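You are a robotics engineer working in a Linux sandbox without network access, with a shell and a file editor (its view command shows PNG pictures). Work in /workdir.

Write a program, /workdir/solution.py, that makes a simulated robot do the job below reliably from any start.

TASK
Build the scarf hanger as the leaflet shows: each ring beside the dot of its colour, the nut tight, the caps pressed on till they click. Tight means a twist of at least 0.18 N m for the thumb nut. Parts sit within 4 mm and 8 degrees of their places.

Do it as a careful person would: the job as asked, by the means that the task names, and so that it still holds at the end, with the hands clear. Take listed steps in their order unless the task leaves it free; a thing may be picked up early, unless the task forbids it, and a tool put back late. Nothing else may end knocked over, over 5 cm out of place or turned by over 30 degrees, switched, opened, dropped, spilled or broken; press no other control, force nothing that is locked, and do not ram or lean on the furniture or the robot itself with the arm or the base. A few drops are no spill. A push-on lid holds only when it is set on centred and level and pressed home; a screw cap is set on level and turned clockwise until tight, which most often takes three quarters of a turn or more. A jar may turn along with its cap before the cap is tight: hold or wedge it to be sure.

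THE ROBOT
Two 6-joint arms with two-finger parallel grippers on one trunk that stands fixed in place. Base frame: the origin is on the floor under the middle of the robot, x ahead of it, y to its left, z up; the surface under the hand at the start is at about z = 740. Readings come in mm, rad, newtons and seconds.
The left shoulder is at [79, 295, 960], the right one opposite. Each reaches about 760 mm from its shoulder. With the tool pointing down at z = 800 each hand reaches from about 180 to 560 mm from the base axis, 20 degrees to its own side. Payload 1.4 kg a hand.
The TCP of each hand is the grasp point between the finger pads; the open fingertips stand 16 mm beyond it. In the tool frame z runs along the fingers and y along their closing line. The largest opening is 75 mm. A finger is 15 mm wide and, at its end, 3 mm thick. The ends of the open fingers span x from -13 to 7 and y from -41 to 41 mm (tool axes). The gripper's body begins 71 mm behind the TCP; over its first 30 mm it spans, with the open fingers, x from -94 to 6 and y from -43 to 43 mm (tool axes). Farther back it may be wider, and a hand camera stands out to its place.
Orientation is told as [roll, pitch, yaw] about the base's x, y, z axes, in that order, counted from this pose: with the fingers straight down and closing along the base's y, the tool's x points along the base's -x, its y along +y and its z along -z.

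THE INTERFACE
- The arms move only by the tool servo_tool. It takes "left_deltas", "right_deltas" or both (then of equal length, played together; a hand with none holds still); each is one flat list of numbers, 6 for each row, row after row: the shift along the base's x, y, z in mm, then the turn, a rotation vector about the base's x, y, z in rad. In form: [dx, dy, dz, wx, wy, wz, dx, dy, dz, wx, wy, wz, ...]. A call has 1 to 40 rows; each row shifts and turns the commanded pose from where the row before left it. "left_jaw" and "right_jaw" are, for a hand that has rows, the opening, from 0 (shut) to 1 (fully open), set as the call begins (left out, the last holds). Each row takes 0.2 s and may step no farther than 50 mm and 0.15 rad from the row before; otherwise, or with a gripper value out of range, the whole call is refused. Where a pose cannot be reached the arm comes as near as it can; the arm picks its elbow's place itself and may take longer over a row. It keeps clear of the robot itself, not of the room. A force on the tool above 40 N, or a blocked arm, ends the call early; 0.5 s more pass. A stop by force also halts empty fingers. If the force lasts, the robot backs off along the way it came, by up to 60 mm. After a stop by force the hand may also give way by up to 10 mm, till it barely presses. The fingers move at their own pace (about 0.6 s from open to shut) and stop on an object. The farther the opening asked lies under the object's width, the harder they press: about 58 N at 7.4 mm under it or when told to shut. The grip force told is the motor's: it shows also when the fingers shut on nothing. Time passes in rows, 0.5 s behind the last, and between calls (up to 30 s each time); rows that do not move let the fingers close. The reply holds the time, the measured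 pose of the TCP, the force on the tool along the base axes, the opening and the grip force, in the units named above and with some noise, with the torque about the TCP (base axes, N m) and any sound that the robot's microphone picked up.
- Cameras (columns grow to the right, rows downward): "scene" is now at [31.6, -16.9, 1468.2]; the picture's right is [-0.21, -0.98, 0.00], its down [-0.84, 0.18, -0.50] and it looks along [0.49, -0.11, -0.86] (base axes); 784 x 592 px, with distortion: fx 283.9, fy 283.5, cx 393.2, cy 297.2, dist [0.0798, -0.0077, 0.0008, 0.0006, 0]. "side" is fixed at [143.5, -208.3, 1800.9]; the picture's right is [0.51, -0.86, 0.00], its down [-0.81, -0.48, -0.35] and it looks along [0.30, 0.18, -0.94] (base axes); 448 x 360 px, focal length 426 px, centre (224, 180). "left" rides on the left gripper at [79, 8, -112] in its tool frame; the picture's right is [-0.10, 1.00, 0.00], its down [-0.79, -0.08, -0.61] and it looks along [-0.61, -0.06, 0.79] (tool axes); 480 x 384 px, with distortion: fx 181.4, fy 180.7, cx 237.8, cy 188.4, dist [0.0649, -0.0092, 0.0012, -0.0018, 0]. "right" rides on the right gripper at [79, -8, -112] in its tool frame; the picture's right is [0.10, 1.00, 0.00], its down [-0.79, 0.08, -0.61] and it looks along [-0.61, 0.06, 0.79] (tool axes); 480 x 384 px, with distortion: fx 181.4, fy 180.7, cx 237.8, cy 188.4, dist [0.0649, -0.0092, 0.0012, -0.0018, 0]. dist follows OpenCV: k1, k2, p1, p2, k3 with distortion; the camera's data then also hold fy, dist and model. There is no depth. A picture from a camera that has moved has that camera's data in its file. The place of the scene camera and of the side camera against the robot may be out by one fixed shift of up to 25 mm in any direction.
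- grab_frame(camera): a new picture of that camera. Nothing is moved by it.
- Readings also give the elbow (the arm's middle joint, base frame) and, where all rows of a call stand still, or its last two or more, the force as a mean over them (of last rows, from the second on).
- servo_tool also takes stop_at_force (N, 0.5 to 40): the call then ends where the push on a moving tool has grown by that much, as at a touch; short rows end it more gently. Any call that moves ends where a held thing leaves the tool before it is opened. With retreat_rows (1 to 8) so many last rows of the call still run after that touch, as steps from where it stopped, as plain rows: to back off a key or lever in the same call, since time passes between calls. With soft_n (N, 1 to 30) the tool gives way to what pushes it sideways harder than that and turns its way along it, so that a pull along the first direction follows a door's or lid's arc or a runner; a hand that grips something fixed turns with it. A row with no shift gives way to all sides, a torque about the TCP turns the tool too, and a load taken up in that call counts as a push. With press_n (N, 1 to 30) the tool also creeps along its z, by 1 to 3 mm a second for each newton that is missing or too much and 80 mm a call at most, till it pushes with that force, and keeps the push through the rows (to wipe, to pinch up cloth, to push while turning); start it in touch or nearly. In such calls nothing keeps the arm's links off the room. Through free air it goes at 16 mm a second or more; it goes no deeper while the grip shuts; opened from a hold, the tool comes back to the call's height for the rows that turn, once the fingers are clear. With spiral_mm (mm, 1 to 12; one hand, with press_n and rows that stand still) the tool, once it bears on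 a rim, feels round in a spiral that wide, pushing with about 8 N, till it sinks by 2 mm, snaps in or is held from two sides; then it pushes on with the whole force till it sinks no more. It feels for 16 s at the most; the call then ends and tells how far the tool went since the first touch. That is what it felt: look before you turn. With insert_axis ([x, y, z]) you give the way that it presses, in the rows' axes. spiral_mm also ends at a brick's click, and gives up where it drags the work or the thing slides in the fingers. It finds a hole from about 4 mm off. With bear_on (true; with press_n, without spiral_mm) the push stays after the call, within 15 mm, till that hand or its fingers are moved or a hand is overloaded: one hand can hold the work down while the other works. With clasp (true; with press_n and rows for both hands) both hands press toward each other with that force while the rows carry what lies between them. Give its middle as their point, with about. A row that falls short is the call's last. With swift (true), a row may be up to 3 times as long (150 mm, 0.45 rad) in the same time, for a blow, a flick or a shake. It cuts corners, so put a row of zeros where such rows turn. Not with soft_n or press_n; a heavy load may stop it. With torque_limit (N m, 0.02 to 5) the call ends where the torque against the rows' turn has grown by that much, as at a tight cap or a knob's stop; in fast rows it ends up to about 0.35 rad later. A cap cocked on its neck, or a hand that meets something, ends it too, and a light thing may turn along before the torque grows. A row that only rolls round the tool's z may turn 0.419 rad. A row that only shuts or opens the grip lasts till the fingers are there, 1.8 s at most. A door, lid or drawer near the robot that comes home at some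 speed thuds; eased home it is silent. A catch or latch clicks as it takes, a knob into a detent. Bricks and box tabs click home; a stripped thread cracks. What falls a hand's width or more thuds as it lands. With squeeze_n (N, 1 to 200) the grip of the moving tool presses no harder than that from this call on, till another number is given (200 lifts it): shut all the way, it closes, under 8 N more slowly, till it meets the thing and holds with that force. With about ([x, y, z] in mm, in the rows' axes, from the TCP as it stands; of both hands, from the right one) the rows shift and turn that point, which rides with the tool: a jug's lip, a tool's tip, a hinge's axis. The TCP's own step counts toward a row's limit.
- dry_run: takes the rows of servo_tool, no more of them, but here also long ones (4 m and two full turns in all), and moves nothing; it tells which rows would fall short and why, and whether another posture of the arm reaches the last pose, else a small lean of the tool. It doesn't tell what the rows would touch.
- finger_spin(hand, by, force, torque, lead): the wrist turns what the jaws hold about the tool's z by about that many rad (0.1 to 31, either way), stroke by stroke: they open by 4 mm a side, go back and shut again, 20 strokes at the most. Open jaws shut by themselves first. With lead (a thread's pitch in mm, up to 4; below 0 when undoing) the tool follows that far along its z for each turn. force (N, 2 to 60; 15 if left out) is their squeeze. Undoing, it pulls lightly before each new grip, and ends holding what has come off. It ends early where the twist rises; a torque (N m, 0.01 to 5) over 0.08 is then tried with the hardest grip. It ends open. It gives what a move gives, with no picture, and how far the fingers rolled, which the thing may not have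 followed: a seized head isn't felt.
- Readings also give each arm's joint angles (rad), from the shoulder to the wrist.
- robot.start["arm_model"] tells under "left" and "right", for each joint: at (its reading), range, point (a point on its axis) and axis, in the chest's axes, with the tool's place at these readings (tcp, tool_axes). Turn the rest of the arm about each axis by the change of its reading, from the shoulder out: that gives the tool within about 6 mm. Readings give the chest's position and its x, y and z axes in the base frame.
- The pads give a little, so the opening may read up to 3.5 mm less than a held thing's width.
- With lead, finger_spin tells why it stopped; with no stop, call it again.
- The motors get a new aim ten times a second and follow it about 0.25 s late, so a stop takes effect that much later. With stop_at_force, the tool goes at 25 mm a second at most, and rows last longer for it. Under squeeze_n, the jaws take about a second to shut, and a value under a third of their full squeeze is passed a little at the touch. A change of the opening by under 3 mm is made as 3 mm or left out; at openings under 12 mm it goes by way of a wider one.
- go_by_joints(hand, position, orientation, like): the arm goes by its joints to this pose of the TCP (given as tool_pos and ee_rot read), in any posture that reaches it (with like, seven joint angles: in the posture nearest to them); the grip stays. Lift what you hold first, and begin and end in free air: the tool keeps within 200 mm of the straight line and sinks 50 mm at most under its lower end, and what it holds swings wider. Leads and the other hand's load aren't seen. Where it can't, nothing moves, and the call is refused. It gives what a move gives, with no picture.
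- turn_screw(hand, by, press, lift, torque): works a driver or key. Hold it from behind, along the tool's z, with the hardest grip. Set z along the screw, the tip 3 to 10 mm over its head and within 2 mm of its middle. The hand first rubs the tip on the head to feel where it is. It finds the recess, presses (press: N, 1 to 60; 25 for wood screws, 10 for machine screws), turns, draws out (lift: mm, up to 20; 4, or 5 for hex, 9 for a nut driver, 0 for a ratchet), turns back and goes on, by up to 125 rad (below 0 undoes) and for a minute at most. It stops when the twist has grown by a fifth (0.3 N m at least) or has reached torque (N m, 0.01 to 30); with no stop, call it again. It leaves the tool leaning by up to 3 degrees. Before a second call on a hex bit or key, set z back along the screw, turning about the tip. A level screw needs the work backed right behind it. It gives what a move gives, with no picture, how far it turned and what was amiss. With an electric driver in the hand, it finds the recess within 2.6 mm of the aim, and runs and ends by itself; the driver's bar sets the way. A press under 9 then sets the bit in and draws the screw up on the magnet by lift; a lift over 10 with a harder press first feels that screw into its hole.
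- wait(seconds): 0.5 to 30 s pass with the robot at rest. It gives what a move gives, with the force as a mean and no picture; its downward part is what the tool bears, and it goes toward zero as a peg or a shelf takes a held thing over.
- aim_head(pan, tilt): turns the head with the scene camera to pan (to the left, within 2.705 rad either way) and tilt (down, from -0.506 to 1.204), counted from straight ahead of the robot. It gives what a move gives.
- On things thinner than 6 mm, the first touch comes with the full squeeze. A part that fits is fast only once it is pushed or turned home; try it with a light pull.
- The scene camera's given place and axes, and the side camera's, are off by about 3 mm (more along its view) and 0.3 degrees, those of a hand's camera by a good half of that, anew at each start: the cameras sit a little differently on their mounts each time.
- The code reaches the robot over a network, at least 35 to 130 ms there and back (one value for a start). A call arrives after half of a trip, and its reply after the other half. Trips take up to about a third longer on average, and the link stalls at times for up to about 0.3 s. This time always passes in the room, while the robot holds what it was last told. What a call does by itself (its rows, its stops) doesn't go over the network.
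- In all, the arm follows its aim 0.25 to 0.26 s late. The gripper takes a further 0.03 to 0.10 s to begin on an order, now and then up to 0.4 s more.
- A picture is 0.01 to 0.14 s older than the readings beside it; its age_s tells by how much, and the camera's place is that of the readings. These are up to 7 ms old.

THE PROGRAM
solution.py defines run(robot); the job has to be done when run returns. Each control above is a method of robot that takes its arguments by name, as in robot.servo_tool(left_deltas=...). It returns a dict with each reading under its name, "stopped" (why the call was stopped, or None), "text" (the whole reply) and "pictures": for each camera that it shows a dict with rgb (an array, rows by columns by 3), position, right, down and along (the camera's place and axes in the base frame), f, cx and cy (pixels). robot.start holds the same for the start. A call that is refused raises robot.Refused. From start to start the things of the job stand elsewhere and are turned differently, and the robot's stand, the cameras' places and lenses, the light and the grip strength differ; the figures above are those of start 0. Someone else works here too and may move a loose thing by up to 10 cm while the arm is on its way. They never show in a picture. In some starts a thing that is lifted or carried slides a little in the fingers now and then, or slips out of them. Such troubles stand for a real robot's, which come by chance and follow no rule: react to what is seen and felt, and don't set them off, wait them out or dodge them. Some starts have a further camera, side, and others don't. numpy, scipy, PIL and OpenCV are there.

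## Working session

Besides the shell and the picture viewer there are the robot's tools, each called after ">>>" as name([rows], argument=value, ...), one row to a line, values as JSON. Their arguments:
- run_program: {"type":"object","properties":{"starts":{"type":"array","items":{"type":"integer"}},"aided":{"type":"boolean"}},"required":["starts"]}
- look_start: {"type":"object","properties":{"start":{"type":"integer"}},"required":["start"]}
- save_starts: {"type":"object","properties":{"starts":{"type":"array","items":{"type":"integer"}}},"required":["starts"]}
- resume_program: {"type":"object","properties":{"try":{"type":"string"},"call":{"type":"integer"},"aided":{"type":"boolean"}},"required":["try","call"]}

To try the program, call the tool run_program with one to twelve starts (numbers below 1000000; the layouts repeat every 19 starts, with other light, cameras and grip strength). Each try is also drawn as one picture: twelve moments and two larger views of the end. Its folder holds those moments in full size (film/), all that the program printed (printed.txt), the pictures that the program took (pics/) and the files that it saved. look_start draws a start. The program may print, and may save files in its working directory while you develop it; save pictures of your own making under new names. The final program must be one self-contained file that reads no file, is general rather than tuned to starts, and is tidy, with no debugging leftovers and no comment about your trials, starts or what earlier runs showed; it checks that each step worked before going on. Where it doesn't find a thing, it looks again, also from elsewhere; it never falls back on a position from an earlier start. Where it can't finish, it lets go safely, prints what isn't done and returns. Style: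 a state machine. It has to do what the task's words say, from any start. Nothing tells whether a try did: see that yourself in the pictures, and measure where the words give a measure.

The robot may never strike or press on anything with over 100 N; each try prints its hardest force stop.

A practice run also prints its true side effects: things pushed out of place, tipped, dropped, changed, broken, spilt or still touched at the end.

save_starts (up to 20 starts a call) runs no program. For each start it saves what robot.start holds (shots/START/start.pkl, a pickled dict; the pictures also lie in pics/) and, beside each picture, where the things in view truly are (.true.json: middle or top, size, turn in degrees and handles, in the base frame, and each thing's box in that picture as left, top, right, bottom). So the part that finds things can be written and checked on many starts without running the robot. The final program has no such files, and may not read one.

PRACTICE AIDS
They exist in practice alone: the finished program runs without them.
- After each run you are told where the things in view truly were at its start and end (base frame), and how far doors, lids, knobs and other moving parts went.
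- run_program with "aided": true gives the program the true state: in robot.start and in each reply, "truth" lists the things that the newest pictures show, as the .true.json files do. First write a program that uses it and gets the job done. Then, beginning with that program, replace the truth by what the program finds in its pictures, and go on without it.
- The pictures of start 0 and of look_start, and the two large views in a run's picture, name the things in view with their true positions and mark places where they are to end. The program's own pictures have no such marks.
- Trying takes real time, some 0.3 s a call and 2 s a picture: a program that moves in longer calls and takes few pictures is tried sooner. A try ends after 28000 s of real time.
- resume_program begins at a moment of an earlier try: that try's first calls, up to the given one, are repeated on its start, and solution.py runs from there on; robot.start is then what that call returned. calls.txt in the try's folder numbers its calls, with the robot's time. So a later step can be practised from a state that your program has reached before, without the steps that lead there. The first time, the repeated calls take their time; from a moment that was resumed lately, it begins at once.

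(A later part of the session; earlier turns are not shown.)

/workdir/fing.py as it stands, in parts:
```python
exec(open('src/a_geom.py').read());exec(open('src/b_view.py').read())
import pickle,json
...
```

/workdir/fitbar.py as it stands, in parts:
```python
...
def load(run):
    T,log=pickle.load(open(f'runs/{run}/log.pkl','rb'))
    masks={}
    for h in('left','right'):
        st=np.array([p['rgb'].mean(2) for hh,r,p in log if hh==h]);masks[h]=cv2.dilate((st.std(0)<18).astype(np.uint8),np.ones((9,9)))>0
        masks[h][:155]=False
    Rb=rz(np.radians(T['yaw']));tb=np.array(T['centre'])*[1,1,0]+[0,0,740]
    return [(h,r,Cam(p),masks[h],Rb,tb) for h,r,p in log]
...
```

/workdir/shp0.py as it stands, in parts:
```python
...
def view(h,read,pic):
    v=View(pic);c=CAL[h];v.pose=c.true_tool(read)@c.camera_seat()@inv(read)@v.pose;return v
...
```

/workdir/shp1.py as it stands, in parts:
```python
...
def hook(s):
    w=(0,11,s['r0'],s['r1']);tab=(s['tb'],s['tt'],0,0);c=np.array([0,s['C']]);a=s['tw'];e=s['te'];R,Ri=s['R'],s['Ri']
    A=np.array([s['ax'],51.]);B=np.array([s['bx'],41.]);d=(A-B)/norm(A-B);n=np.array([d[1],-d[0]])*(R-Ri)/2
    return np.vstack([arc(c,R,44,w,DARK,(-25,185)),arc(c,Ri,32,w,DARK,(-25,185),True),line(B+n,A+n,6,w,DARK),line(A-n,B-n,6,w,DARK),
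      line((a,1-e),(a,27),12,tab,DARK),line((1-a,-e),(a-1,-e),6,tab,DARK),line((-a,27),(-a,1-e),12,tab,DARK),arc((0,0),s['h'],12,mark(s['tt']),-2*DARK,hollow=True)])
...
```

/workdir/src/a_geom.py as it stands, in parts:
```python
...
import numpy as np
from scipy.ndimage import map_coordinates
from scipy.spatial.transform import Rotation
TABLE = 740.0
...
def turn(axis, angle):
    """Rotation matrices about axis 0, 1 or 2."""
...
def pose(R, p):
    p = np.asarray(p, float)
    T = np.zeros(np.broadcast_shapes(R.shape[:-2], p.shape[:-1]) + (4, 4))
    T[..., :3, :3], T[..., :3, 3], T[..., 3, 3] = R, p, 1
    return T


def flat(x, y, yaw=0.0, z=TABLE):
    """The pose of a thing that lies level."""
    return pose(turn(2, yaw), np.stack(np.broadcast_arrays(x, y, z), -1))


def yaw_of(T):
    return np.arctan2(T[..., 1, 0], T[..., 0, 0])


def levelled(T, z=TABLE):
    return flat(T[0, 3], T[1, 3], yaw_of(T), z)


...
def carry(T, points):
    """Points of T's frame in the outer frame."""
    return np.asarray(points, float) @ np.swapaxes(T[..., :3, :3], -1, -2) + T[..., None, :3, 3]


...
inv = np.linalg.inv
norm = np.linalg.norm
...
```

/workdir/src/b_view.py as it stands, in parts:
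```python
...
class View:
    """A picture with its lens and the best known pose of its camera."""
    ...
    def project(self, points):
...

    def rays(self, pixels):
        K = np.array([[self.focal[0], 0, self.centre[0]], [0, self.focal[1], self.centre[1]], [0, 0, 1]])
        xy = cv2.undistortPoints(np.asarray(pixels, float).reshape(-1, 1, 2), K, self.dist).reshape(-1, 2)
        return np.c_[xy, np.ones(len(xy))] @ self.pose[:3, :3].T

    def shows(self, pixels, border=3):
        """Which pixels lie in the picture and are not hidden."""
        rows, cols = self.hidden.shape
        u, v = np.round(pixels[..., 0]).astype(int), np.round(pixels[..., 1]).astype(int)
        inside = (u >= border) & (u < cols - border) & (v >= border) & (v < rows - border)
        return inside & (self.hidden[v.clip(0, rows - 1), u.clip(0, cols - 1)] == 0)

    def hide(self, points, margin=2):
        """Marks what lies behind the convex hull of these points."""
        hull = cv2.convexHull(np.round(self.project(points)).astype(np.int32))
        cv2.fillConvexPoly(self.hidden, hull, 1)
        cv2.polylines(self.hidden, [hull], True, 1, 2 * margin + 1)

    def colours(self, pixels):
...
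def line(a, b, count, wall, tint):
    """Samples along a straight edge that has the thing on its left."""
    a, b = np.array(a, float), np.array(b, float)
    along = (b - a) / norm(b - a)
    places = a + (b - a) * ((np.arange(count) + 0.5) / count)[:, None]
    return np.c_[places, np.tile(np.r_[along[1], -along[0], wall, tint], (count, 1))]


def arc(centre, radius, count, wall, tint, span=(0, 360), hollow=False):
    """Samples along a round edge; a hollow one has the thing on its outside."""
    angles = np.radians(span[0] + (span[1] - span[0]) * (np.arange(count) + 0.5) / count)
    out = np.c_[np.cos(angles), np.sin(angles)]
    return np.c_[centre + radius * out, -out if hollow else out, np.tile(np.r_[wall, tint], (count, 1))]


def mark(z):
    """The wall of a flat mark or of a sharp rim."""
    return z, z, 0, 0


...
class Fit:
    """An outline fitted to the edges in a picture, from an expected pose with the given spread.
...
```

```bash
cd /workdir; python3 - <<'E'
import re
s=open('src/b_view.py').read()
s=s.replace('''        hull = cv2.convexHull(np.round(self.project(points)).astype(np.int32))
        cv2.fillConvexPoly(self.hidden, hull, 1)
        cv2.polylines(self.hidden, [hull], True, 1, 2 * margin + 1)
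''','''        sight = points - self.pose[:3, 3]
        points = points[sight @ self.pose[:3, 2] > 0.2 * norm(sight, axis=1)]
        if len(points):
            hull = cv2.convexHull(np.round(self.project(points)).astype(np.int32))
            cv2.fillConvexPoly(self.hidden, hull, 1)
            cv2.polylines(self.hidden, [hull], True, 1, 2 * margin + 1)

    def balance(self, table_points):
        """Scales the colours so that the bare table at these points comes out as (1, 1, 1)."""
        pixels = self.project(table_points)
        pixels = pixels[self.shows(pixels)]
        colours = 1 + (self.colours(pixels) if len(pixels) > 30 else self.rgb[self.hidden == 0][::17])
        usual = np.median(colours, 0)
        for _ in range(3):
            apart = np.abs(np.log(colours / usual)).max(1)
            usual = np.median(colours[apart <= max(0.25, np.quantile(apart, 0.2))], 0)
        self.rgb = self.rgb / usual.astype(np.float32)
''')
i=s.index('    def rays(');j=s.index('    def shows(')
s=s[:i]+s[j:]
open('src/b_view.py','w').write(s)
E
cat > src/c_things.py <<'E'


# ---------------------------------------------------------------- the things

# The bar's frame: x along it, y toward the hook. A part's frame stands under its hole.
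BAR_TOP, TAB_FOOT, PEG_TOP, STUD_TOP = 11.0, 7.4, 19.1, 30.6
PEG_XS, PEG_Y, STUD_Y = (-156.0, -78.0, 0.0, 78.0, 156.0), -25.3, 18.25
DOT_SHIFT, DOT_Y, DOT_RADIUS = 19.5, -24.35, 7.3
RING_MIDDLE, RING_OUT, RING_IN = np.array([0.0, -43.2]), 28.8, 23.2
BOW_MIDDLE, BOW_OUT, BOW_IN = np.array([0.0, 68.0]), 28.6, 20.8
DISC_TOP = 8.8
LEAFLET_WIDTH, LEAFLET_HEIGHT, LEAFLET_DEPTH, LEAFLET_LEAN = 420.0, 305.0, 115.0, 0.26
TABLE_DEPTH = 395.0

DARKER, LIGHTER = -np.ones(3) / 3, np.ones(3) / 3
# For each colour: log(red / green) and log(blue / green) against the table, and the tint of its edges.
COLOURS = {"pink": ((0.36, 0.21), (0.7, -1.0, 0.3)), "orange": ((0.43, -0.51), (1.0, -0.7, -0.3)),
           "green": ((-0.42, -0.35), (-0.7, 1.0, -0.3)), "blue": ((-0.33, 0.47), (-0.9, 0.0, 0.9)),
           "purple": ((0.25, 0.58), (0.1, -1.0, 0.9))}


def disc_points(centre, radius, count=16):
    return arc(centre, radius, count, mark(0), LIGHTER)[:, :2]


def box_points(x0, x1, y0, y1):
    return np.array([[x0, y0], [x1, y0], [x1, y1], [x0, y1]], float)


class Kind:
    """What is known of a kind of thing: its rim, the marks on it, the convex pieces that it covers,
    and its colour as (hue, how much lighter than its surroundings)."""

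    def __init__(self, name, height, rim, marks, pieces, hue=None, light=0.0, is_round=False):
        self.name, self.height, self.rim, self.pieces = name, height, np.vstack(rim), pieces
        self.outline = np.vstack([self.rim] + marks)
        self.hue, self.light, self.is_round = hue, light, is_round
        self.middle = np.r_[(self.rim[:, :2].min(0) + self.rim[:, :2].max(0)) / 2, 0]


def hole(radius, z, tint=LIGHTER):
    return arc((0, 0), radius, 14, mark(z), tint, hollow=True)


def make_ring(colour):
    hue, tint = COLOURS[colour]
    wall, tab = (0, 11, 2.7, 2.0), (TAB_FOOT, 11, 0, 0)
    rim = [arc(RING_MIDDLE, RING_OUT, 44, wall, tint, (120, 420)),
           arc(RING_MIDDLE, RING_IN, 36, wall, tint, (120, 420), hollow=True),
           line((9, -13), (9, 9), 8, tab, tint), line((8, 10), (-8, 10), 6, tab, tint),
           line((-9, 9), (-9, -13), 8, tab, tint)]
    pieces = [disc_points(RING_MIDDLE, RING_OUT), box_points(-9, 9, -16, 10)]
    return Kind(colour + " ring", 11.0, rim, [hole(3.17, 11)], pieces, hue)


def make_hook():
    wall, tab = (0, 11, 2.8, 1.5), (TAB_FOOT, 11, 0, 0)
    rim = [arc(BOW_MIDDLE, BOW_OUT, 44, wall, DARKER, (-25, 185)),
           arc(BOW_MIDDLE, BOW_IN, 32, wall, DARKER, (-25, 185), hollow=True),
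           line((8.9, 38.1), (19.9, 48.1), 6, wall, DARKER), line((14.7, 53.9), (3.7, 43.9), 6, wall, DARKER),
           line((9, -9), (9, 27), 12, tab, DARKER), line((-8, -10.2), (8, -10.2), 6, tab, DARKER),
           line((-9, 27), (-9, -9), 12, tab, DARKER)]
    pieces = [disc_points(BOW_MIDDLE, BOW_OUT), box_points(-9, 9, -10, 44)]
    return Kind("hook", 11.0, rim, [hole(3.17, 11, 2 * LIGHTER)], pieces, light=-0.7)


def make_bar():
    top, wood = mark(BAR_TOP), (0.5, 0.3, -0.1)
    stretches = ((-190, -168), (-144, -90), (-66, -12), (12, 66), (90, 144), (168, 190))
    rim = [line((a, -37.5), (b, -37.5), (b - a) // 6, top, wood) for a, b in stretches]
    rim += [line((200, -29), (200, -14), 5, top, wood), line((-200, -14), (-200, -29), 5, top, wood),
            line((188, -2.4), (37, 34.6), 24, top, wood), line((-37, 34.6), (-188, -2.4), 24, top, wood),
            line((21, 37.5), (12, 37.5), 2, top, wood), line((-12, 37.5), (-21, 37.5), 2, top, wood)]
    marks = []
    for x, mouth, end, pin_y, pin_z, pin_radius in ([(x, -37.5, -13.75, PEG_Y, PEG_TOP, 1.6) for x in PEG_XS]
                                                    + [(0, 37.5, 5.0, STUD_Y, STUD_TOP, 2.1)]):
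        s = np.sign(end - mouth)
        marks += [line((x - 9.7 * s, mouth + 2 * s), (x - 9.7 * s, end - 2 * s), 5, top, LIGHTER),
                  line((x - 7.7 * s, end), (x + 7.7 * s, end), 4, top, LIGHTER),
                  line((x + 9.7 * s, end - 2 * s), (x + 9.7 * s, mouth + 2 * s), 5, top, LIGHTER),
                  arc((x, pin_y), pin_radius, 8, mark(pin_z), (0.1, 0.2, 0.5))]
    body = np.array([[-200, -37.5], [200, -37.5], [200, -5.4], [25, 37.5], [-25, 37.5], [-200, -5.4]])
    return Kind("bar", BAR_TOP, rim, marks, [body], (0.12, -0.21))


def make_leaflet_face():
    w, h = LEAFLET_WIDTH / 2, LEAFLET_HEIGHT
    return np.vstack([line((-w, 0), (w, 0), 30, mark(0), LIGHTER), line((w, 0), (w, h), 16, mark(0), LIGHTER),
                      line((w, h), (-w, h), 16, mark(0), LIGHTER), line((-w, h), (-w, 0), 16, mark(0), LIGHTER)])


BAR, HOOK = make_bar(), make_hook()
RINGS = {colour: make_ring(colour) for colour in COLOURS}
DISC = Kind("clamp disc", DISC_TOP, [arc((0, 0), 17.8, 40, (0, DISC_TOP, 2.0, 1.7), (1.0, -0.8, -0.2))],
            [hole(3.1, DISC_TOP, (0.7, 0, 0))], [disc_points((0, 0), 18)], (0.35, -0.24), is_round=True)
NUT = Kind("thumb nut", 12.6, [arc((0, 0), 13.7, 40, (4.0, 12.6, 0.5, 0.4), (0.6, 0.4, -1.0))],
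           [hole(2.8, 12.6, (0.4, 0.3, 0))], [disc_points((0, 0), 14)], (0.19, -0.87), is_round=True)
CAP = Kind("cap", 13.5, [arc((0, 0), 8.6, 32, (10.0, 13.5, 0.4, 4.5), (-0.2, 0.0, 1.0))],
           [], [disc_points((0, 0), 8.6)], light=0.3, is_round=True)
LEAFLET_FACE = make_leaflet_face()
LEAFLET_UPRIGHT = pose(turn(0, np.pi / 2 - LEAFLET_LEAN), (0, 0, 0))


def dot_outline(peg, colour):
    wood_to_dot = {"pink": (0.0, -0.3, 0.7), "orange": (0.4, -0.4, -0.6)}.get(colour, COLOURS[colour][1])
    return arc((PEG_XS[peg] + DOT_SHIFT, DOT_Y), DOT_RADIUS, 20, mark(BAR_TOP), wood_to_dot)


# ---------------------------------------------------------------- finding things

def log_colours(rgb):
    """Hue as log(red / green) and log(blue / green), and log lightness."""
    r, g, b = np.moveaxis(np.log(np.maximum(rgb, 0) + 0.03), -1, 0)
    return np.stack([r - g, b - g], -1), np.log(np.maximum(rgb.mean(-1), 0) + 0.03)


def hue_likeness(hues, wanted):
    ratio = (hues[..., 0] + 1j * hues[..., 1]) / complex(*wanted)
    return np.clip(np.abs(ratio) / 0.7, 0, 1) * np.exp(-(np.angle(ratio) / 0.4) ** 2)


class TopView:
    """A part of the table, as a view shows it, redrawn from straight above."""
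    STEP = 2.0

    def __init__(self, view, low, high, height=8.0):
        self.low = np.array(low, float)
        x, y = (np.arange(a, b, self.STEP) for a, b in zip(low, high))
        self.places = np.stack(np.meshgrid(x, y, [TABLE + height], indexing="ij"), -1)[:, :, 0]
        pixels = view.project(self.places).astype(np.float32)
        self.valid = view.shows(pixels, border=1)
        smooth = cv2.GaussianBlur(view.rgb, (0, 0), 0.6)
        self.hues, self.light = log_colours(cv2.remap(smooth, pixels[..., 0], pixels[..., 1], cv2.INTER_LINEAR))
        levels = np.clip(np.where(self.valid, self.light, 0) * 60 + 128, 0, 255).astype(np.uint8)
        self.contrast = self.light - (cv2.medianBlur(levels, 25) - 128.0) / 60

    def likeness(self, kind):
        if kind.hue is not None:
            return hue_likeness(self.hues, kind.hue)
        grey = np.exp(-(norm(self.hues - (-0.04, 0.06), axis=-1) / 0.2) ** 4)
        return np.clip(self.contrast / kind.light, 0, 1) * grey

    def matches(self, kind, count=1, yaws=None):
        """The level poses at which the kind's rim fits best, with their scores."""
        like = np.where(self.valid, self.likeness(kind), np.nan)
        seeds = cv2.dilate((like > 0.3).astype(np.uint8), np.ones((3, 3), np.uint8)) > 0
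        stride = 1 + int(np.sqrt(seeds.sum() / (6000 if kind.is_round else 1500)))
        seeds = np.argwhere(seeds[::stride, ::stride]) * stride
        if yaws is None:
            yaws = np.zeros(1) if kind.is_round else np.radians(np.arange(0, 360, 5))
        rim = kind.rim[::3]
        probes = np.array([rim[:, :2] - 2.8 * rim[:, 2:4], rim[:, :2] + 6.0 * rim[:, 2:4]])
        like = np.pad(like, 110, constant_values=np.nan)
        scores = np.zeros((len(seeds), len(yaws)))
        for k, yaw in enumerate(yaws):
            cells = seeds[:, None, None] + np.round(probes @ turn(2, yaw)[:2, :2].T / self.STEP).astype(int) + 110
            values = like[cells[..., 0], cells[..., 1]]
            shown = np.maximum(np.isfinite(values).sum(-1), [0.75 * len(rim), 1])
            scores[:, k] = (np.nansum(values, -1) / shown) @ [1, -1]
        found = []
        while len(found) < count and scores.size and scores.max() > 0:
            i, k = np.unravel_index(scores.argmax(), scores.shape)
            found.append((scores[i, k], flat(*(self.low + seeds[i] * self.STEP), yaws[k])))
            scores[norm(seeds - seeds[i], axis=1) * self.STEP < 15] = 0
        return found


def lying_spread(kind, shift=10.0, height=1.0, tilt=0.005):
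    return np.array([shift, shift, height, tilt, tilt, 1e-3 if kind.is_round else shift / 40])


def find_leaflet(view, low, high):
    """The pose of the middle of the leaflet's foot, with y pointing behind it."""
    light = log_colours(cv2.GaussianBlur(view.rgb, (0, 0), 1.0))[1]
    rim = LEAFLET_FACE[::2]
    probes = [carry(LEAFLET_UPRIGHT, np.c_[rim[:, :2] + k * rim[:, 2:4], np.zeros(len(rim))]) for k in (-6, 7)]
    x, y, yaw = np.meshgrid(np.arange(low[0], high[0], 8), np.arange(low[1], high[1], 8),
                            np.radians(np.arange(-116, -63, 2)))
    poses = flat(x.ravel(), y.ravel(), yaw.ravel())
    scores = []
    for some in np.array_split(poses, 20):
        inside, outside = (np.round(view.project(carry(some, p))).astype(int) for p in probes)
        inside, outside = (light[p[..., 1].clip(0, light.shape[0] - 1), p[..., 0].clip(0, light.shape[1] - 1)]
                           for p in (inside, outside))
        scores.append((np.clip(inside - outside, -0.25, 0.25) + np.clip(inside, -0.5, 0.3)).mean(1))
    best = poses[np.concatenate(scores).argmax()]
    fit = Fit(view, LEAFLET_FACE, best @ LEAFLET_UPRIGHT, [20, 20, 2, 0.02, 0.02, 0.1])
    return levelled(fit.pose @ inv(LEAFLET_UPRIGHT)) if fit.share > 0.4 else None


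def find_table(view, bar):
    """The corners of the table's top: it reaches from the bar as far as its colour does."""
    top = TopView(view, bar[:2, 3] - (350, 750), bar[:2, 3] + (150, 750), height=0)
    x, y = top.places[:, 0, 0], top.places[0, :, 1]
    lightness = np.median(top.light[:, np.abs(y - bar[1, 3]) < 280], 1)
    front = x[(lightness < -0.55) & (x < bar[0, 3])].max(initial=x[0]) + 1
    band = (x > front + 15) & (x < front + 200)
    hues, light = np.median(top.hues[band], 0), np.median(top.light[band], 0)
    other = (norm(hues, axis=1) > 0.1) | (np.abs(light - np.roll(light, 4)) > 0.2) | (np.abs(light) > 0.6)
    right = y[other & (y < bar[1, 3] - 150)].max(initial=y[0])
    left = y[other & (y > bar[1, 3] + 150)].min(initial=y[-1])
    return np.array([front, right]), np.array([front + TABLE_DEPTH, left])


def read_dots(view, bar):
    """The colour of the dot beside each peg."""
    hues = []
    for x in PEG_XS:
        patch = np.c_[disc_points((x + DOT_SHIFT, DOT_Y), 2.5), np.full(16, BAR_TOP)]
        hues.append(np.median(log_colours(view.colours(view.project(carry(bar, patch))))[0], 0))
    likeness = np.array([hue_likeness(np.array(hues), hue) for hue, _ in COLOURS.values()]).T
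    pegs, colours = linear_sum_assignment(likeness, maximize=True)
    return [list(COLOURS)[k] for k in colours] if likeness[pegs, colours].min() > 0.15 else None
E
sed -i 's/^from scipy.ndimage import map_coordinates/from scipy.ndimage import map_coordinates\nfrom scipy.optimize import least_squares, linear_sum_assignment/' src/a_geom.py
cat > t_survey.py <<'E'
for f in('a_geom','b_view','c_things'): exec(open(f'src/{f}.py').read())
import pickle,json,time,glob
np.set_printoptions(precision=1,suppress=True,linewidth=190)
def truth(s):
    T={}
    for f in sorted(glob.glob(f'shots/{s}/pics/*.true.json')):
        for t in json.load(open(f))['things']:
            if 'centre' in t: T[(t['name'],tuple(t['centre']))]=t
    return list(T.values())
for s in range(19):
    t0=time.time();d=pickle.load(open(f'shots/{s}/start.pkl','rb'));v=View(d['pictures']['scene']);tr=truth(s)
    X,Y=np.meshgrid(np.arange(380,560,6),np.arange(-350,350,6));v.balance(np.stack([X,Y,0*X+TABLE],-1).reshape(-1,3))
    top=TopView(v,(200,-400),(760,400),11);sc,T=top.matches(BAR)[0]
    f=Fit(v,BAR.outline,T,lying_spread(BAR,20,15));v.pose[:3,3]-=f.pose[:3,3]-T[:3,3]*[0,0,1]-f.pose[:3,3]*[1,1,0];bar=levelled(f.pose)
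    b=[t for t in tr if t['name']=='hanger bar'][0];off=bar[:2,3]-b['centre'][:2]
    lo,hi=find_table(v,bar);lf=find_leaflet(v,(lo[0]+150,bar[1,3]-250),(hi[0]-60,bar[1,3]+250))
    lt=[t for t in tr if t['name']=='leaflet']
    print(s,'bar %.2f %.2f dz %.1f'%(sc,f.share,f.pose[2,3]-TABLE),off,'%.1f'%(np.degrees(yaw_of(bar))-b['yaw']),'table',lo,hi[1]-lo[1],'leaf',None if lf is None else (carry(lf,[[0,57.5,0]])[0,:2]-off,round(np.degrees(yaw_of(lf)))),[(t['centre'][:2],t['yaw']) for t in lt],''.join(c[0] for c in read_dots(v,bar) or '?'))
    if lf is not None:
        f=Fit(v,LEAFLET_FACE,lf@LEAFLET_UPRIGHT,[20,20,2,.1,.1,.1]);print('   lean',np.degrees(np.arcsin(f.pose[2,2])).round(1),f.share.round(2),'top miss',np.median(f.misses[46:62]).round(2),end='')
        X,Y=np.meshgrid(np.linspace(-210,210,9),np.linspace(0,305,9));v.hide(carry(lf@LEAFLET_UPRIGHT,np.stack([X,Y,0*X],-1).reshape(-1,3)))
    top=TopView(v,lo-(10,70),hi+(5,70));o=''
    for k,n,name in [(r,1,'hanger ring') for r in RINGS.values()]+[(HOOK,1,'hanger hook'),(DISC,1,'clamp disc'),(NUT,1,'thumb nut'),(CAP,5,'ring cap')]:
        o+=' '+k.name[:3]
        for sc,T in top.matches(k,n+1):
            if sc<.25: continue
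            f=Fit(v,k.outline,T,lying_spread(k),(2,1.5,1.5));c=carry(f.pose,[k.middle])[0,:2]-off
            e=min([norm(c-t['centre'][:2]) for t in tr if t['name']==name]+[999]);o+=' %.2f/%.1f:%.0f'%(sc,f.share,e)
    print(o,'%.1fs'%(time.time()-t0))
E
python3 t_survey.py
```

```text
0 bar 0.56 0.67 dz -9.2 [14.2  4.6] 0.2 table [ 314.2 -520.4] 942.0 leaf (array([599.6, -30.9]), -82) [] pogbp
   lean 13.0 0.82 top miss 0.02 pin 0.62/0.7:2 0.54/0.3:7 ora 0.54/0.6:2 0.45/0.3:8 gre 0.77/0.8:1 0.61/0.4:4 blu 0.74/0.8:1 0.58/0.5:3 pur 0.69/0.8:2 0.55/0.5:7 hoo 0.41/0.2:121 0.39/0.3:130 cla 0.34/0.1:661 0.30/0.2:625 thu 0.49/0.6:2 0.27/0.1:10 cap 0.98/0.8:1 0.92/0.9:1 0.92/0.5:1 0.91/0.6:1 0.90/0.5:1 0.86/0.4:129 0.6s
1 bar 0.55 0.68 dz -6.6 [-4.5 -6. ] 0.1 table [ 245.5 -339. ] 768.0 leaf (array([578.9,  60.6]), -88) [] pogbp
   lean 13.0 0.87 top miss -0.04 pin 0.69/0.7:2 0.53/0.5:3 ora 0.67/0.8:2 0.44/0.1:16 gre 0.93/0.9:1 0.73/0.7:3 blu 0.84/0.6:1 0.28/0.1:11 pur 0.88/0.8:1 0.68/0.6:4 hoo 0.55/0.7:3 0.49/0.5:12 cla 0.60/0.6:2 0.44/0.2:576 thu 0.55/0.6:2 cap 0.97/0.9:3 0.96/0.9:2 0.96/0.8:3 0.96/0.7:2 0.90/0.6:2 0.78/0.4:115 0.5s
2 bar 0.80 0.61 dz -13.8 [-0.2 11.6] -0.3 table [ 248.8 -251.4] 708.0 leaf (array([586.4,  57. ]), -90) [] pogbp
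   lean 12.9 0.83 top miss 0.04 pin ora 0.57/0.4:0 0.43/0.4:4 gre 0.91/0.7:1 0.71/0.5:4 blu 0.84/0.9:1 0.64/0.7:3 pur 0.81/0.8:0 0.62/0.6:3 hoo 0.59/0.7:1 0.48/0.5:33 cla 0.86/0.4:2 0.38/0.3:608 thu 0.85/0.6:1 cap 0.99/0.8:0 0.98/0.9:1 0.98/0.9:1 0.97/0.8:0 0.97/1.0:1 0.77/0.5:150 0.5s
3 bar 0.61 0.63 dz -6.9 [-10.7  -6.4] 0.2 table [ 339.3 -520.4] 712.0 leaf (array([688.4, -52.9]), -90) [] pogbp
   lean 13.2 0.67 top miss -0.13 pin 0.70/0.8:4 0.54/0.5:10 ora 0.70/0.7:4 0.48/0.4:7 gre 0.85/0.8:3 0.62/0.6:2 blu 0.86/0.7:5 0.65/0.5:2 pur 0.78/0.8:3 0.59/0.6:3 hoo 0.28/0.1:894 cla 0.41/0.3:625 0.31/0.2:612 thu cap 0.99/0.8:1 0.98/0.6:1 0.96/0.9:1 0.81/0.7:131 0.65/0.5:108 0.56/0.2:94 0.5s
4 bar 0.94 0.85 dz -6.0 [-0.6 -5.8] -0.0 table [ 198.4 -473.8] 934.0 leaf (array([529.1,   3.5]), -90) [([528.0, 2.0], -90.0)] pogbp
   lean 13.2 0.9 top miss -0.02 pin 0.79/0.9:3 0.54/0.5:4 ora 0.75/0.8:2 0.60/0.5:4 gre 0.92/0.9:1 0.70/0.7:3 blu 0.82/0.8:2 0.61/0.6:5 pur 0.88/0.8:2 0.66/0.6:2 hoo 0.39/0.2:906 0.35/0.2:155 cla 0.97/0.5:1 0.35/0.3:586 thu 0.96/0.7:0 cap 1.00/0.8:0 1.00/0.6:1 0.99/0.8:2 0.99/0.8:1 0.98/0.7:2 0.83/0.3:767 0.5s
5 bar 0.63 0.69 dz -6.4 [-4.  -2.5] 0.3 table [ 344.  -571.5] 790.0 leaf (array([ 676.4, -116.5]), -87) [] pogbp
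   lean 12.7 0.91 top miss -0.03 pin 0.58/0.7:1 0.49/0.5:5 ora 0.63/0.6:1 0.45/0.4:25 gre 0.81/0.8:2 0.65/0.5:5 blu 0.82/0.8:2 0.64/0.6:6 pur 0.75/0.8:2 0.59/0.5:6 hoo 0.36/0.3:878 0.33/0.2:127 cla 0.88/0.6:2 0.43/0.3:567 thu 0.42/0.9:1 cap 0.97/0.9:1 0.97/1.0:1 0.96/1.0:1 0.94/0.9:1 0.91/0.4:794 0.75/0.2:745 0.5s
6 bar 0.45 0.43 dz -1.9 [-0.1  1.6] 0.2 table [ 508.9 -255.4] 620.0 leaf (array([ 738.4, -104.1]), -90) [] ?
   lean 11.4 0.63 top miss -0.02 pin ora gre blu pur hoo 0.59/0.4:4 0.32/0.2:620 cla 0.33/0.2:422 thu 0.68/0.6:2 cap 0.97/0.8:2 0.95/0.6:2 0.94/0.8:2 0.75/0.7:387 0.72/0.4:351 0.68/0.2:355 0.4s
7 bar 0.66 0.42 dz -5.8 [ -8.2 -20.5] -0.8 table [ 242.8 -482.5] 934.0 leaf (array([589.6,   2. ]), -90) [] ?
   lean 13.1 0.91 top miss -0.01 pin 0.62/0.7:7 0.50/0.5:10 ora 0.62/0.5:7 0.46/0.4:11 gre 0.86/0.9:7 0.68/0.6:8 blu 0.77/0.9:6 0.58/0.6:3 pur 0.81/0.8:7 0.59/0.5:10 hoo 0.38/0.2:866 0.35/0.3:869 cla 0.97/0.9:7 0.45/0.2:521 thu 0.93/0.7:7 cap 1.00/0.6:6 0.98/0.9:5 0.97/0.9:7 0.94/0.6:7 0.89/0.5:6 0.82/0.5:110 0.5s
8 bar 0.51 0.61 dz -2.9 [6.6 6.6] 0.6 table [ 306.6 -461.4] 930.0 leaf (array([640.,  -6.]), -89) [] pogbp
   lean 13.1 0.82 top miss -0.07 pin 0.78/0.8:5 0.61/0.6:3 ora 0.61/0.9:4 0.53/0.6:7 gre 0.90/0.8:4 0.65/0.7:5 blu 0.87/0.8:6 0.67/0.6:10 pur 0.87/0.8:4 0.70/0.5:5 hoo 0.90/0.9:4 0.37/0.2:20 cla 0.93/0.7:1 0.31/0.3:363 thu 0.90/0.6:2 cap 1.00/0.5:5 1.00/0.7:2 0.99/0.8:2 0.99/0.7:5 0.96/0.4:3 0.73/0.4:55 0.5s
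9 bar 0.60 0.72 dz -15.6 [11.5 11.6] 0.2 table [ 311.5 -507.4] 768.0 leaf (array([621.3, -41.8]), -93) [] pogbp
   lean 13.0 0.91 top miss -0.02 pin 0.61/0.8:1 0.53/0.6:5 ora 0.66/0.7:2 0.52/0.5:4 gre 0.95/0.9:1 0.75/0.7:2 blu 0.85/0.8:2 0.59/0.6:3 pur 0.84/0.8:2 0.64/0.6:2 hoo 0.37/0.2:75 0.35/0.2:178 cla 0.99/0.5:1 0.44/0.3:535 thu 0.95/0.8:2 cap 0.99/0.8:1 0.99/0.9:0 0.97/0.8:0 0.97/0.9:0 0.72/0.5:132 0.57/0.3:102 0.5s
10 bar 0.49 0.19 dz -15.9 [-14.7  23.5] 1.1 table [ 242.3 -476.5] 942.0 leaf (array([518.2, -39.4]), -83) [] ?
   lean 13.3 0.64 top miss -0.03 pin 0.84/0.9:32 0.69/0.6:35 ora 0.67/0.8:32 0.45/0.5:45 gre 0.92/0.8:31 0.59/0.5:36 blu 0.84/0.7:32 0.60/0.5:32 pur 0.89/0.9:32 0.62/0.5:36 hoo 0.74/0.6:30 0.58/0.6:23 cla 0.98/0.8:27 0.29/0.3:768 thu 0.61/0.6:29 0.30/0.3:581 cap 0.99/0.9:18 0.96/0.9:28 0.94/0.8:20 0.93/0.8:28 0.73/0.3:64 0.72/0.5:85 0.5s
11 bar 0.72 0.72 dz -12.1 [  3.7 -14.8] 0.3 table [ 352.7 -303.8] 506.0 leaf (array([680.8, -56. ]), -93) [([677.0, -57.0], -93.0)] pogbp
   lean 13.0 0.74 top miss -0.02 pin ora gre blu pur hoo 0.39/0.3:484 0.37/0.3:625 cla thu 0.80/0.6:1 cap 0.99/0.8:0 0.98/0.9:1 0.98/0.7:1 0.98/0.4:1 0.84/0.6:356 0.81/0.5:85 0.4s
12 bar 0.60 0.28 dz -10.3 [-0.8 20.6] -2.3 table [ 338.2 -286.4] 598.0 leaf (array([ 667.2, -143. ]), -90) [([674.0, -108.0], -89.0)] ?
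   lean 14.3 0.54 top miss 0.01 pin ora gre blu pur hoo 0.43/0.2:106 0.42/0.3:27 cla 0.36/0.3:25 0.27/0.2:465 thu 0.85/0.4:24 cap 1.00/0.7:26 0.98/0.6:25 0.96/0.8:25 0.92/0.8:424 0.92/0.8:25 0.85/0.9:25 0.4s
13 bar 0.69 0.69 dz -14.8 [ 2.5 -8.1] -0.1 table [ 351.5 -477.1] 936.0 leaf (array([688.5,  -6. ]), -90) [] pogbp
   lean 13.2 0.85 top miss -0.01 pin 0.65/0.8:1 0.50/0.6:4 ora 0.53/0.8:1 0.47/0.3:4 gre 0.88/0.8:1 0.66/0.6:4 blu 0.76/0.8:2 0.41/0.3:14 pur 0.76/0.8:1 0.60/0.6:5 hoo 0.31/0.2:7 0.29/0.2:35 cla 0.32/0.3:528 0.26/0.1:508 thu cap 1.00/0.7:0 1.00/0.7:1 0.98/0.8:1 0.96/0.8:1 0.96/0.8:1 0.75/0.7:105 0.5s
14 bar 0.56 0.44 dz -33.9 [16.9 -5.9] -0.3 table [ 313.9 -170.9] 638.0 leaf (array([632.6, -22.1]), -95) [([625.0, -21.0], -94.0)] ?
   lean 16.7 0.51 top miss 0.08 pin ora gre blu pur hoo 0.71/0.7:6 0.54/0.6:2 cla 0.56/1.0:5 thu 0.84/0.6:6 cap 0.99/0.8:3 0.99/1.0:6 0.99/0.9:5 0.97/0.9:3 0.95/0.8:3 0.92/0.5:409 0.4s
15 bar 0.44 0.46 dz -13.8 [-2.3  9.6] -0.1 table [ 296.7 -429.4] 746.0 leaf (array([641.2,  16.6]), -89) [([639.0, 15.0], -90.0)] ?
   lean 13.3 0.65 top miss 0.01 pin ora gre 0.82/0.7:1 0.64/0.5:4 blu pur 0.29/0.2:3 hoo 0.32/0.3:469 0.31/0.1:149 cla 0.72/0.6:1 0.30/0.4:455 thu 0.79/0.6:2 cap 1.00/0.6:0 0.99/0.8:0 0.99/0.8:1 0.94/0.8:0 0.71/0.6:63 0.70/0.4:291 0.4s
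16 bar 0.60 0.72 dz -11.9 [-4.2  9.5] 0.0 table [ 294.8 -513.5] 914.0 leaf (array([640.3, -59.8]), -89) [] pogbp
   lean 13.0 0.95 top miss -0.01 pin 0.46/0.7:2 0.41/0.1:4 ora 0.63/0.6:1 0.46/0.4:3 gre 0.81/0.9:2 0.64/0.5:1 blu 0.71/0.9:2 0.46/0.6:6 pur 0.72/0.8:2 0.58/0.5:4 hoo 0.29/0.2:149 0.25/0.2:194 cla 0.84/0.4:1 0.52/0.2:429 thu cap 0.99/0.8:1 0.99/0.8:2 0.97/0.9:1 0.96/0.7:0 0.88/0.6:71 0.83/0.5:100 0.6s
17 bar 0.63 0.55 dz -6.7 [-5.  14.1] -0.3 table [ 295.  -174.9] 510.0 leaf None [([633.0, -38.0], -90.0)] pogbp
 pin ora gre blu pur hoo 0.33/0.3:533 0.27/0.1:175 cla 0.92/0.6:0 thu 0.87/0.8:1 cap 1.00/0.9:0 0.97/0.8:1 0.97/0.6:1 0.86/0.3:57 0.75/0.6:355 0.75/0.6:266 0.4s
18 bar 0.47 0.65 dz -5.3 [11.2 11. ] 0.1 table [ 359.2 -609. ] 936.0 leaf (array([ 688.9, -153.5]), -90) [] pogbp
   lean 12.6 0.94 top miss -0.05 pin 0.64/0.7:3 0.55/0.4:3 ora 0.62/0.7:3 0.52/0.4:5 gre 0.83/0.8:2 0.62/0.6:4 blu 0.81/0.8:3 0.61/0.6:3 pur 0.79/0.8:2 0.64/0.5:4 hoo 0.85/0.8:2 0.57/0.6:8 cla 0.88/0.5:2 0.33/0.3:675 thu 0.92/0.4:2 0.28/0.2:565 cap 0.99/0.8:2 0.98/0.7:1 0.98/0.8:1 0.96/0.8:1 0.93/0.8:2 0.73/0.4:78 0.5s
```

```bash
cd /workdir; ls; ls runs; cat src/a_geom.py
```

```text
col2.py
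colours.py
dev.py
exp1.py
exp_base.py
exp_cal.py
fing.py
fit2.py
fit3.py
fit4.py
fitbar.py
kin.py
mont.py
montage.py
pics
runs
shots
shp0.py
shp1.py
solution.py
src
start0
t_survey.py
tmp
002_start10
003_start10
004_start10
004_start14
005_start14
"""Builds the five-ring scarf hanger. Lengths are in mm, angles in rad, poses are 4 x 4 matrices."""
import cv2
import numpy as np
from scipy.ndimage import map_coordinates
from scipy.optimize import least_squares, linear_sum_assignment
from scipy.spatial.transform import Rotation

TABLE = 740.0
HANDS = ("left", "right")
UP = np.array([0.0, 0.0, 1.0])
TOOL_DOWN = np.diag([-1.0, 1.0, -1.0])


class Trouble(Exception):
    """A step went wrong in a way that another attempt may mend."""


# ---------------------------------------------------------------- geometry

def turn(axis, angle):
    """Rotation matrices about axis 0, 1 or 2."""
    angle = np.asarray(angle, float)
    i, j = (axis + 1) % 3, (axis + 2) % 3
    R = np.zeros(angle.shape + (3, 3))
    R[..., axis, axis] = 1
    R[..., i, i] = R[..., j, j] = np.cos(angle)
    R[..., j, i] = np.sin(angle)
    R[..., i, j] = -np.sin(angle)
    return R


def pose(R, p):
    p = np.asarray(p, float)
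    T = np.zeros(np.broadcast_shapes(R.shape[:-2], p.shape[:-1]) + (4, 4))
    T[..., :3, :3], T[..., :3, 3], T[..., 3, 3] = R, p, 1
    return T


def flat(x, y, yaw=0.0, z=TABLE):
    """The pose of a thing that lies level."""
    return pose(turn(2, yaw), np.stack(np.broadcast_arrays(x, y, z), -1))


def yaw_of(T):
    return np.arctan2(T[..., 1, 0], T[..., 0, 0])


def levelled(T, z=TABLE):
    return flat(T[0, 3], T[1, 3], yaw_of(T), z)


def raised(T, height):
    T = T.copy()
    T[..., 2, 3] += height
    return T


def carry(T, points):
    """Points of T's frame in the outer frame."""
    return np.asarray(points, float) @ np.swapaxes(T[..., :3, :3], -1, -2) + T[..., None, :3, 3]


def nudged(T, step):
    """T shifted by step[:3] and turned about its own origin by step[3:], in the outer frame's axes."""
    return pose(Rotation.from_rotvec(step[3:6]).as_matrix() @ T[:3, :3], T[:3, 3] + step[:3])


def gap(A, B):
    """The step that nudges B onto A."""
    spin = Rotation.from_matrix(A[..., :3, :3] @ np.swapaxes(B[..., :3, :3], -1, -2)).as_rotvec()
    return np.concatenate([A[..., :3, 3] - B[..., :3, 3], spin], -1)


def wrapped(angle):
    return (angle + np.pi) % (2 * np.pi) - np.pi


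inv = np.linalg.inv
norm = np.linalg.norm


# ---------------------------------------------------------------- kinematics

ARM_BASE = {"left": np.array([60.0, 300.0, 960.0]), "right": np.array([60.0, -300.0, 960.0])}
LINKS = np.array([[20, 0, 0], [0, 0, 264], [245, 0, 60], [0, 0, -74], [0, 0, 0], [-44, 0, -166.3]])
JOINT_AXES = (2, 1, 1, 1, 0, 2)
JOINT_LOW = np.array([-2.0, -1.0, -1.15, -3.0, -1.4, -1.95])
JOINT_HIGH = np.array([2.0, 1.9, 1.38, -0.12, 1.4, 1.95])


def forward(hand, joints):
    """The tool's pose and the ends of the links, for any array of joint angles."""
    R, p, ends = np.eye(3), ARM_BASE[hand], []
    for i, axis in enumerate(JOINT_AXES):
        R = R @ turn(axis, joints[..., i])
        p = p + R @ LINKS[i]
        ends.append(p)
    return pose(R @ TOOL_DOWN, p), np.stack(ends, -2)


def inverse(hand, T):
    """Joint angles for any array of tool poses; beyond its reach the elbow comes out straight."""
    wrist = T[..., :3, 3] + T[..., :3, :3] @ LINKS[5] - ARM_BASE[hand]
    swing = np.arctan2(wrist[..., 1], wrist[..., 0])
    M = turn(2, -swing) @ T[..., :3, :3] @ TOOL_DOWN
    pitch = np.arctan2(M[..., 0, 2], M[..., 2, 2])
    out = np.hypot(wrist[..., 0], wrist[..., 1]) - LINKS[0, 0] - LINKS[3, 2] * np.sin(pitch)
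    up = wrist[..., 2] - LINKS[3, 2] * np.cos(pitch)
    upper, fore, span = norm(LINKS[1]), norm(LINKS[2]), np.hypot(out, up)
    shoulder = np.arctan2(out, up) - np.arccos(np.clip((upper**2 + span**2 - fore**2) / (2 * upper * span), -1, 1))
    elbow = np.arccos(np.clip((span**2 - upper**2 - fore**2) / (2 * upper * fore), -1, 1))
    elbow = elbow - np.arctan2(LINKS[2, 0], LINKS[2, 2])
    return np.stack([swing, shoulder, elbow, pitch - shoulder - elbow,
                     np.arcsin(np.clip(-M[..., 1, 2], -1, 1)), np.arctan2(M[..., 1, 0], M[..., 1, 1])], -1)


def joint_room(joints):
    """How far the joints are from their nearest limit."""
    return np.minimum(joints - JOINT_LOW, JOINT_HIGH - joints).min(-1)


class Calibration:
    """What lies between an arm's readings and its true pose: joint offsets, a shift of the base,
    sag under its own weight, and the seat of the camera on the hand."""
    SPREAD = np.r_[[0.012] * 3, [0.04] * 3, [8.0] * 3, [0.004, 0.004, 0.006], [2.0] * 3, [0.004] * 3]

    def __init__(self, hand):
        self.hand = hand
        self.values = np.zeros(len(self.SPREAD))

    def true_tool(self, read):
        joints = inverse(self.hand, read)
        ends = forward(self.hand, joints)[1]
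        out = norm(ends[..., :2] - ARM_BASE[self.hand][:2], axis=-1)
        levers = (out[..., 3:].mean(-1, keepdims=True) - out[..., :3]) / [300, 200, 50]
        joints = joints + self.values[:6]
        joints[..., 1:4] += (self.values[9:12] + SAG) * levers
        T = forward(self.hand, joints)[0]
        T[..., :3, 3] += self.values[6:9]
        return T

    def read_tool(self, true):
        read = true
        for _ in range(6):
            read = nudged(read, gap(true, self.true_tool(read)))
        return read

    def camera_seat(self):
        return nudged(np.eye(4), self.values[12:18])


SAG = np.array([0.005, 0.002, 0.004])
```

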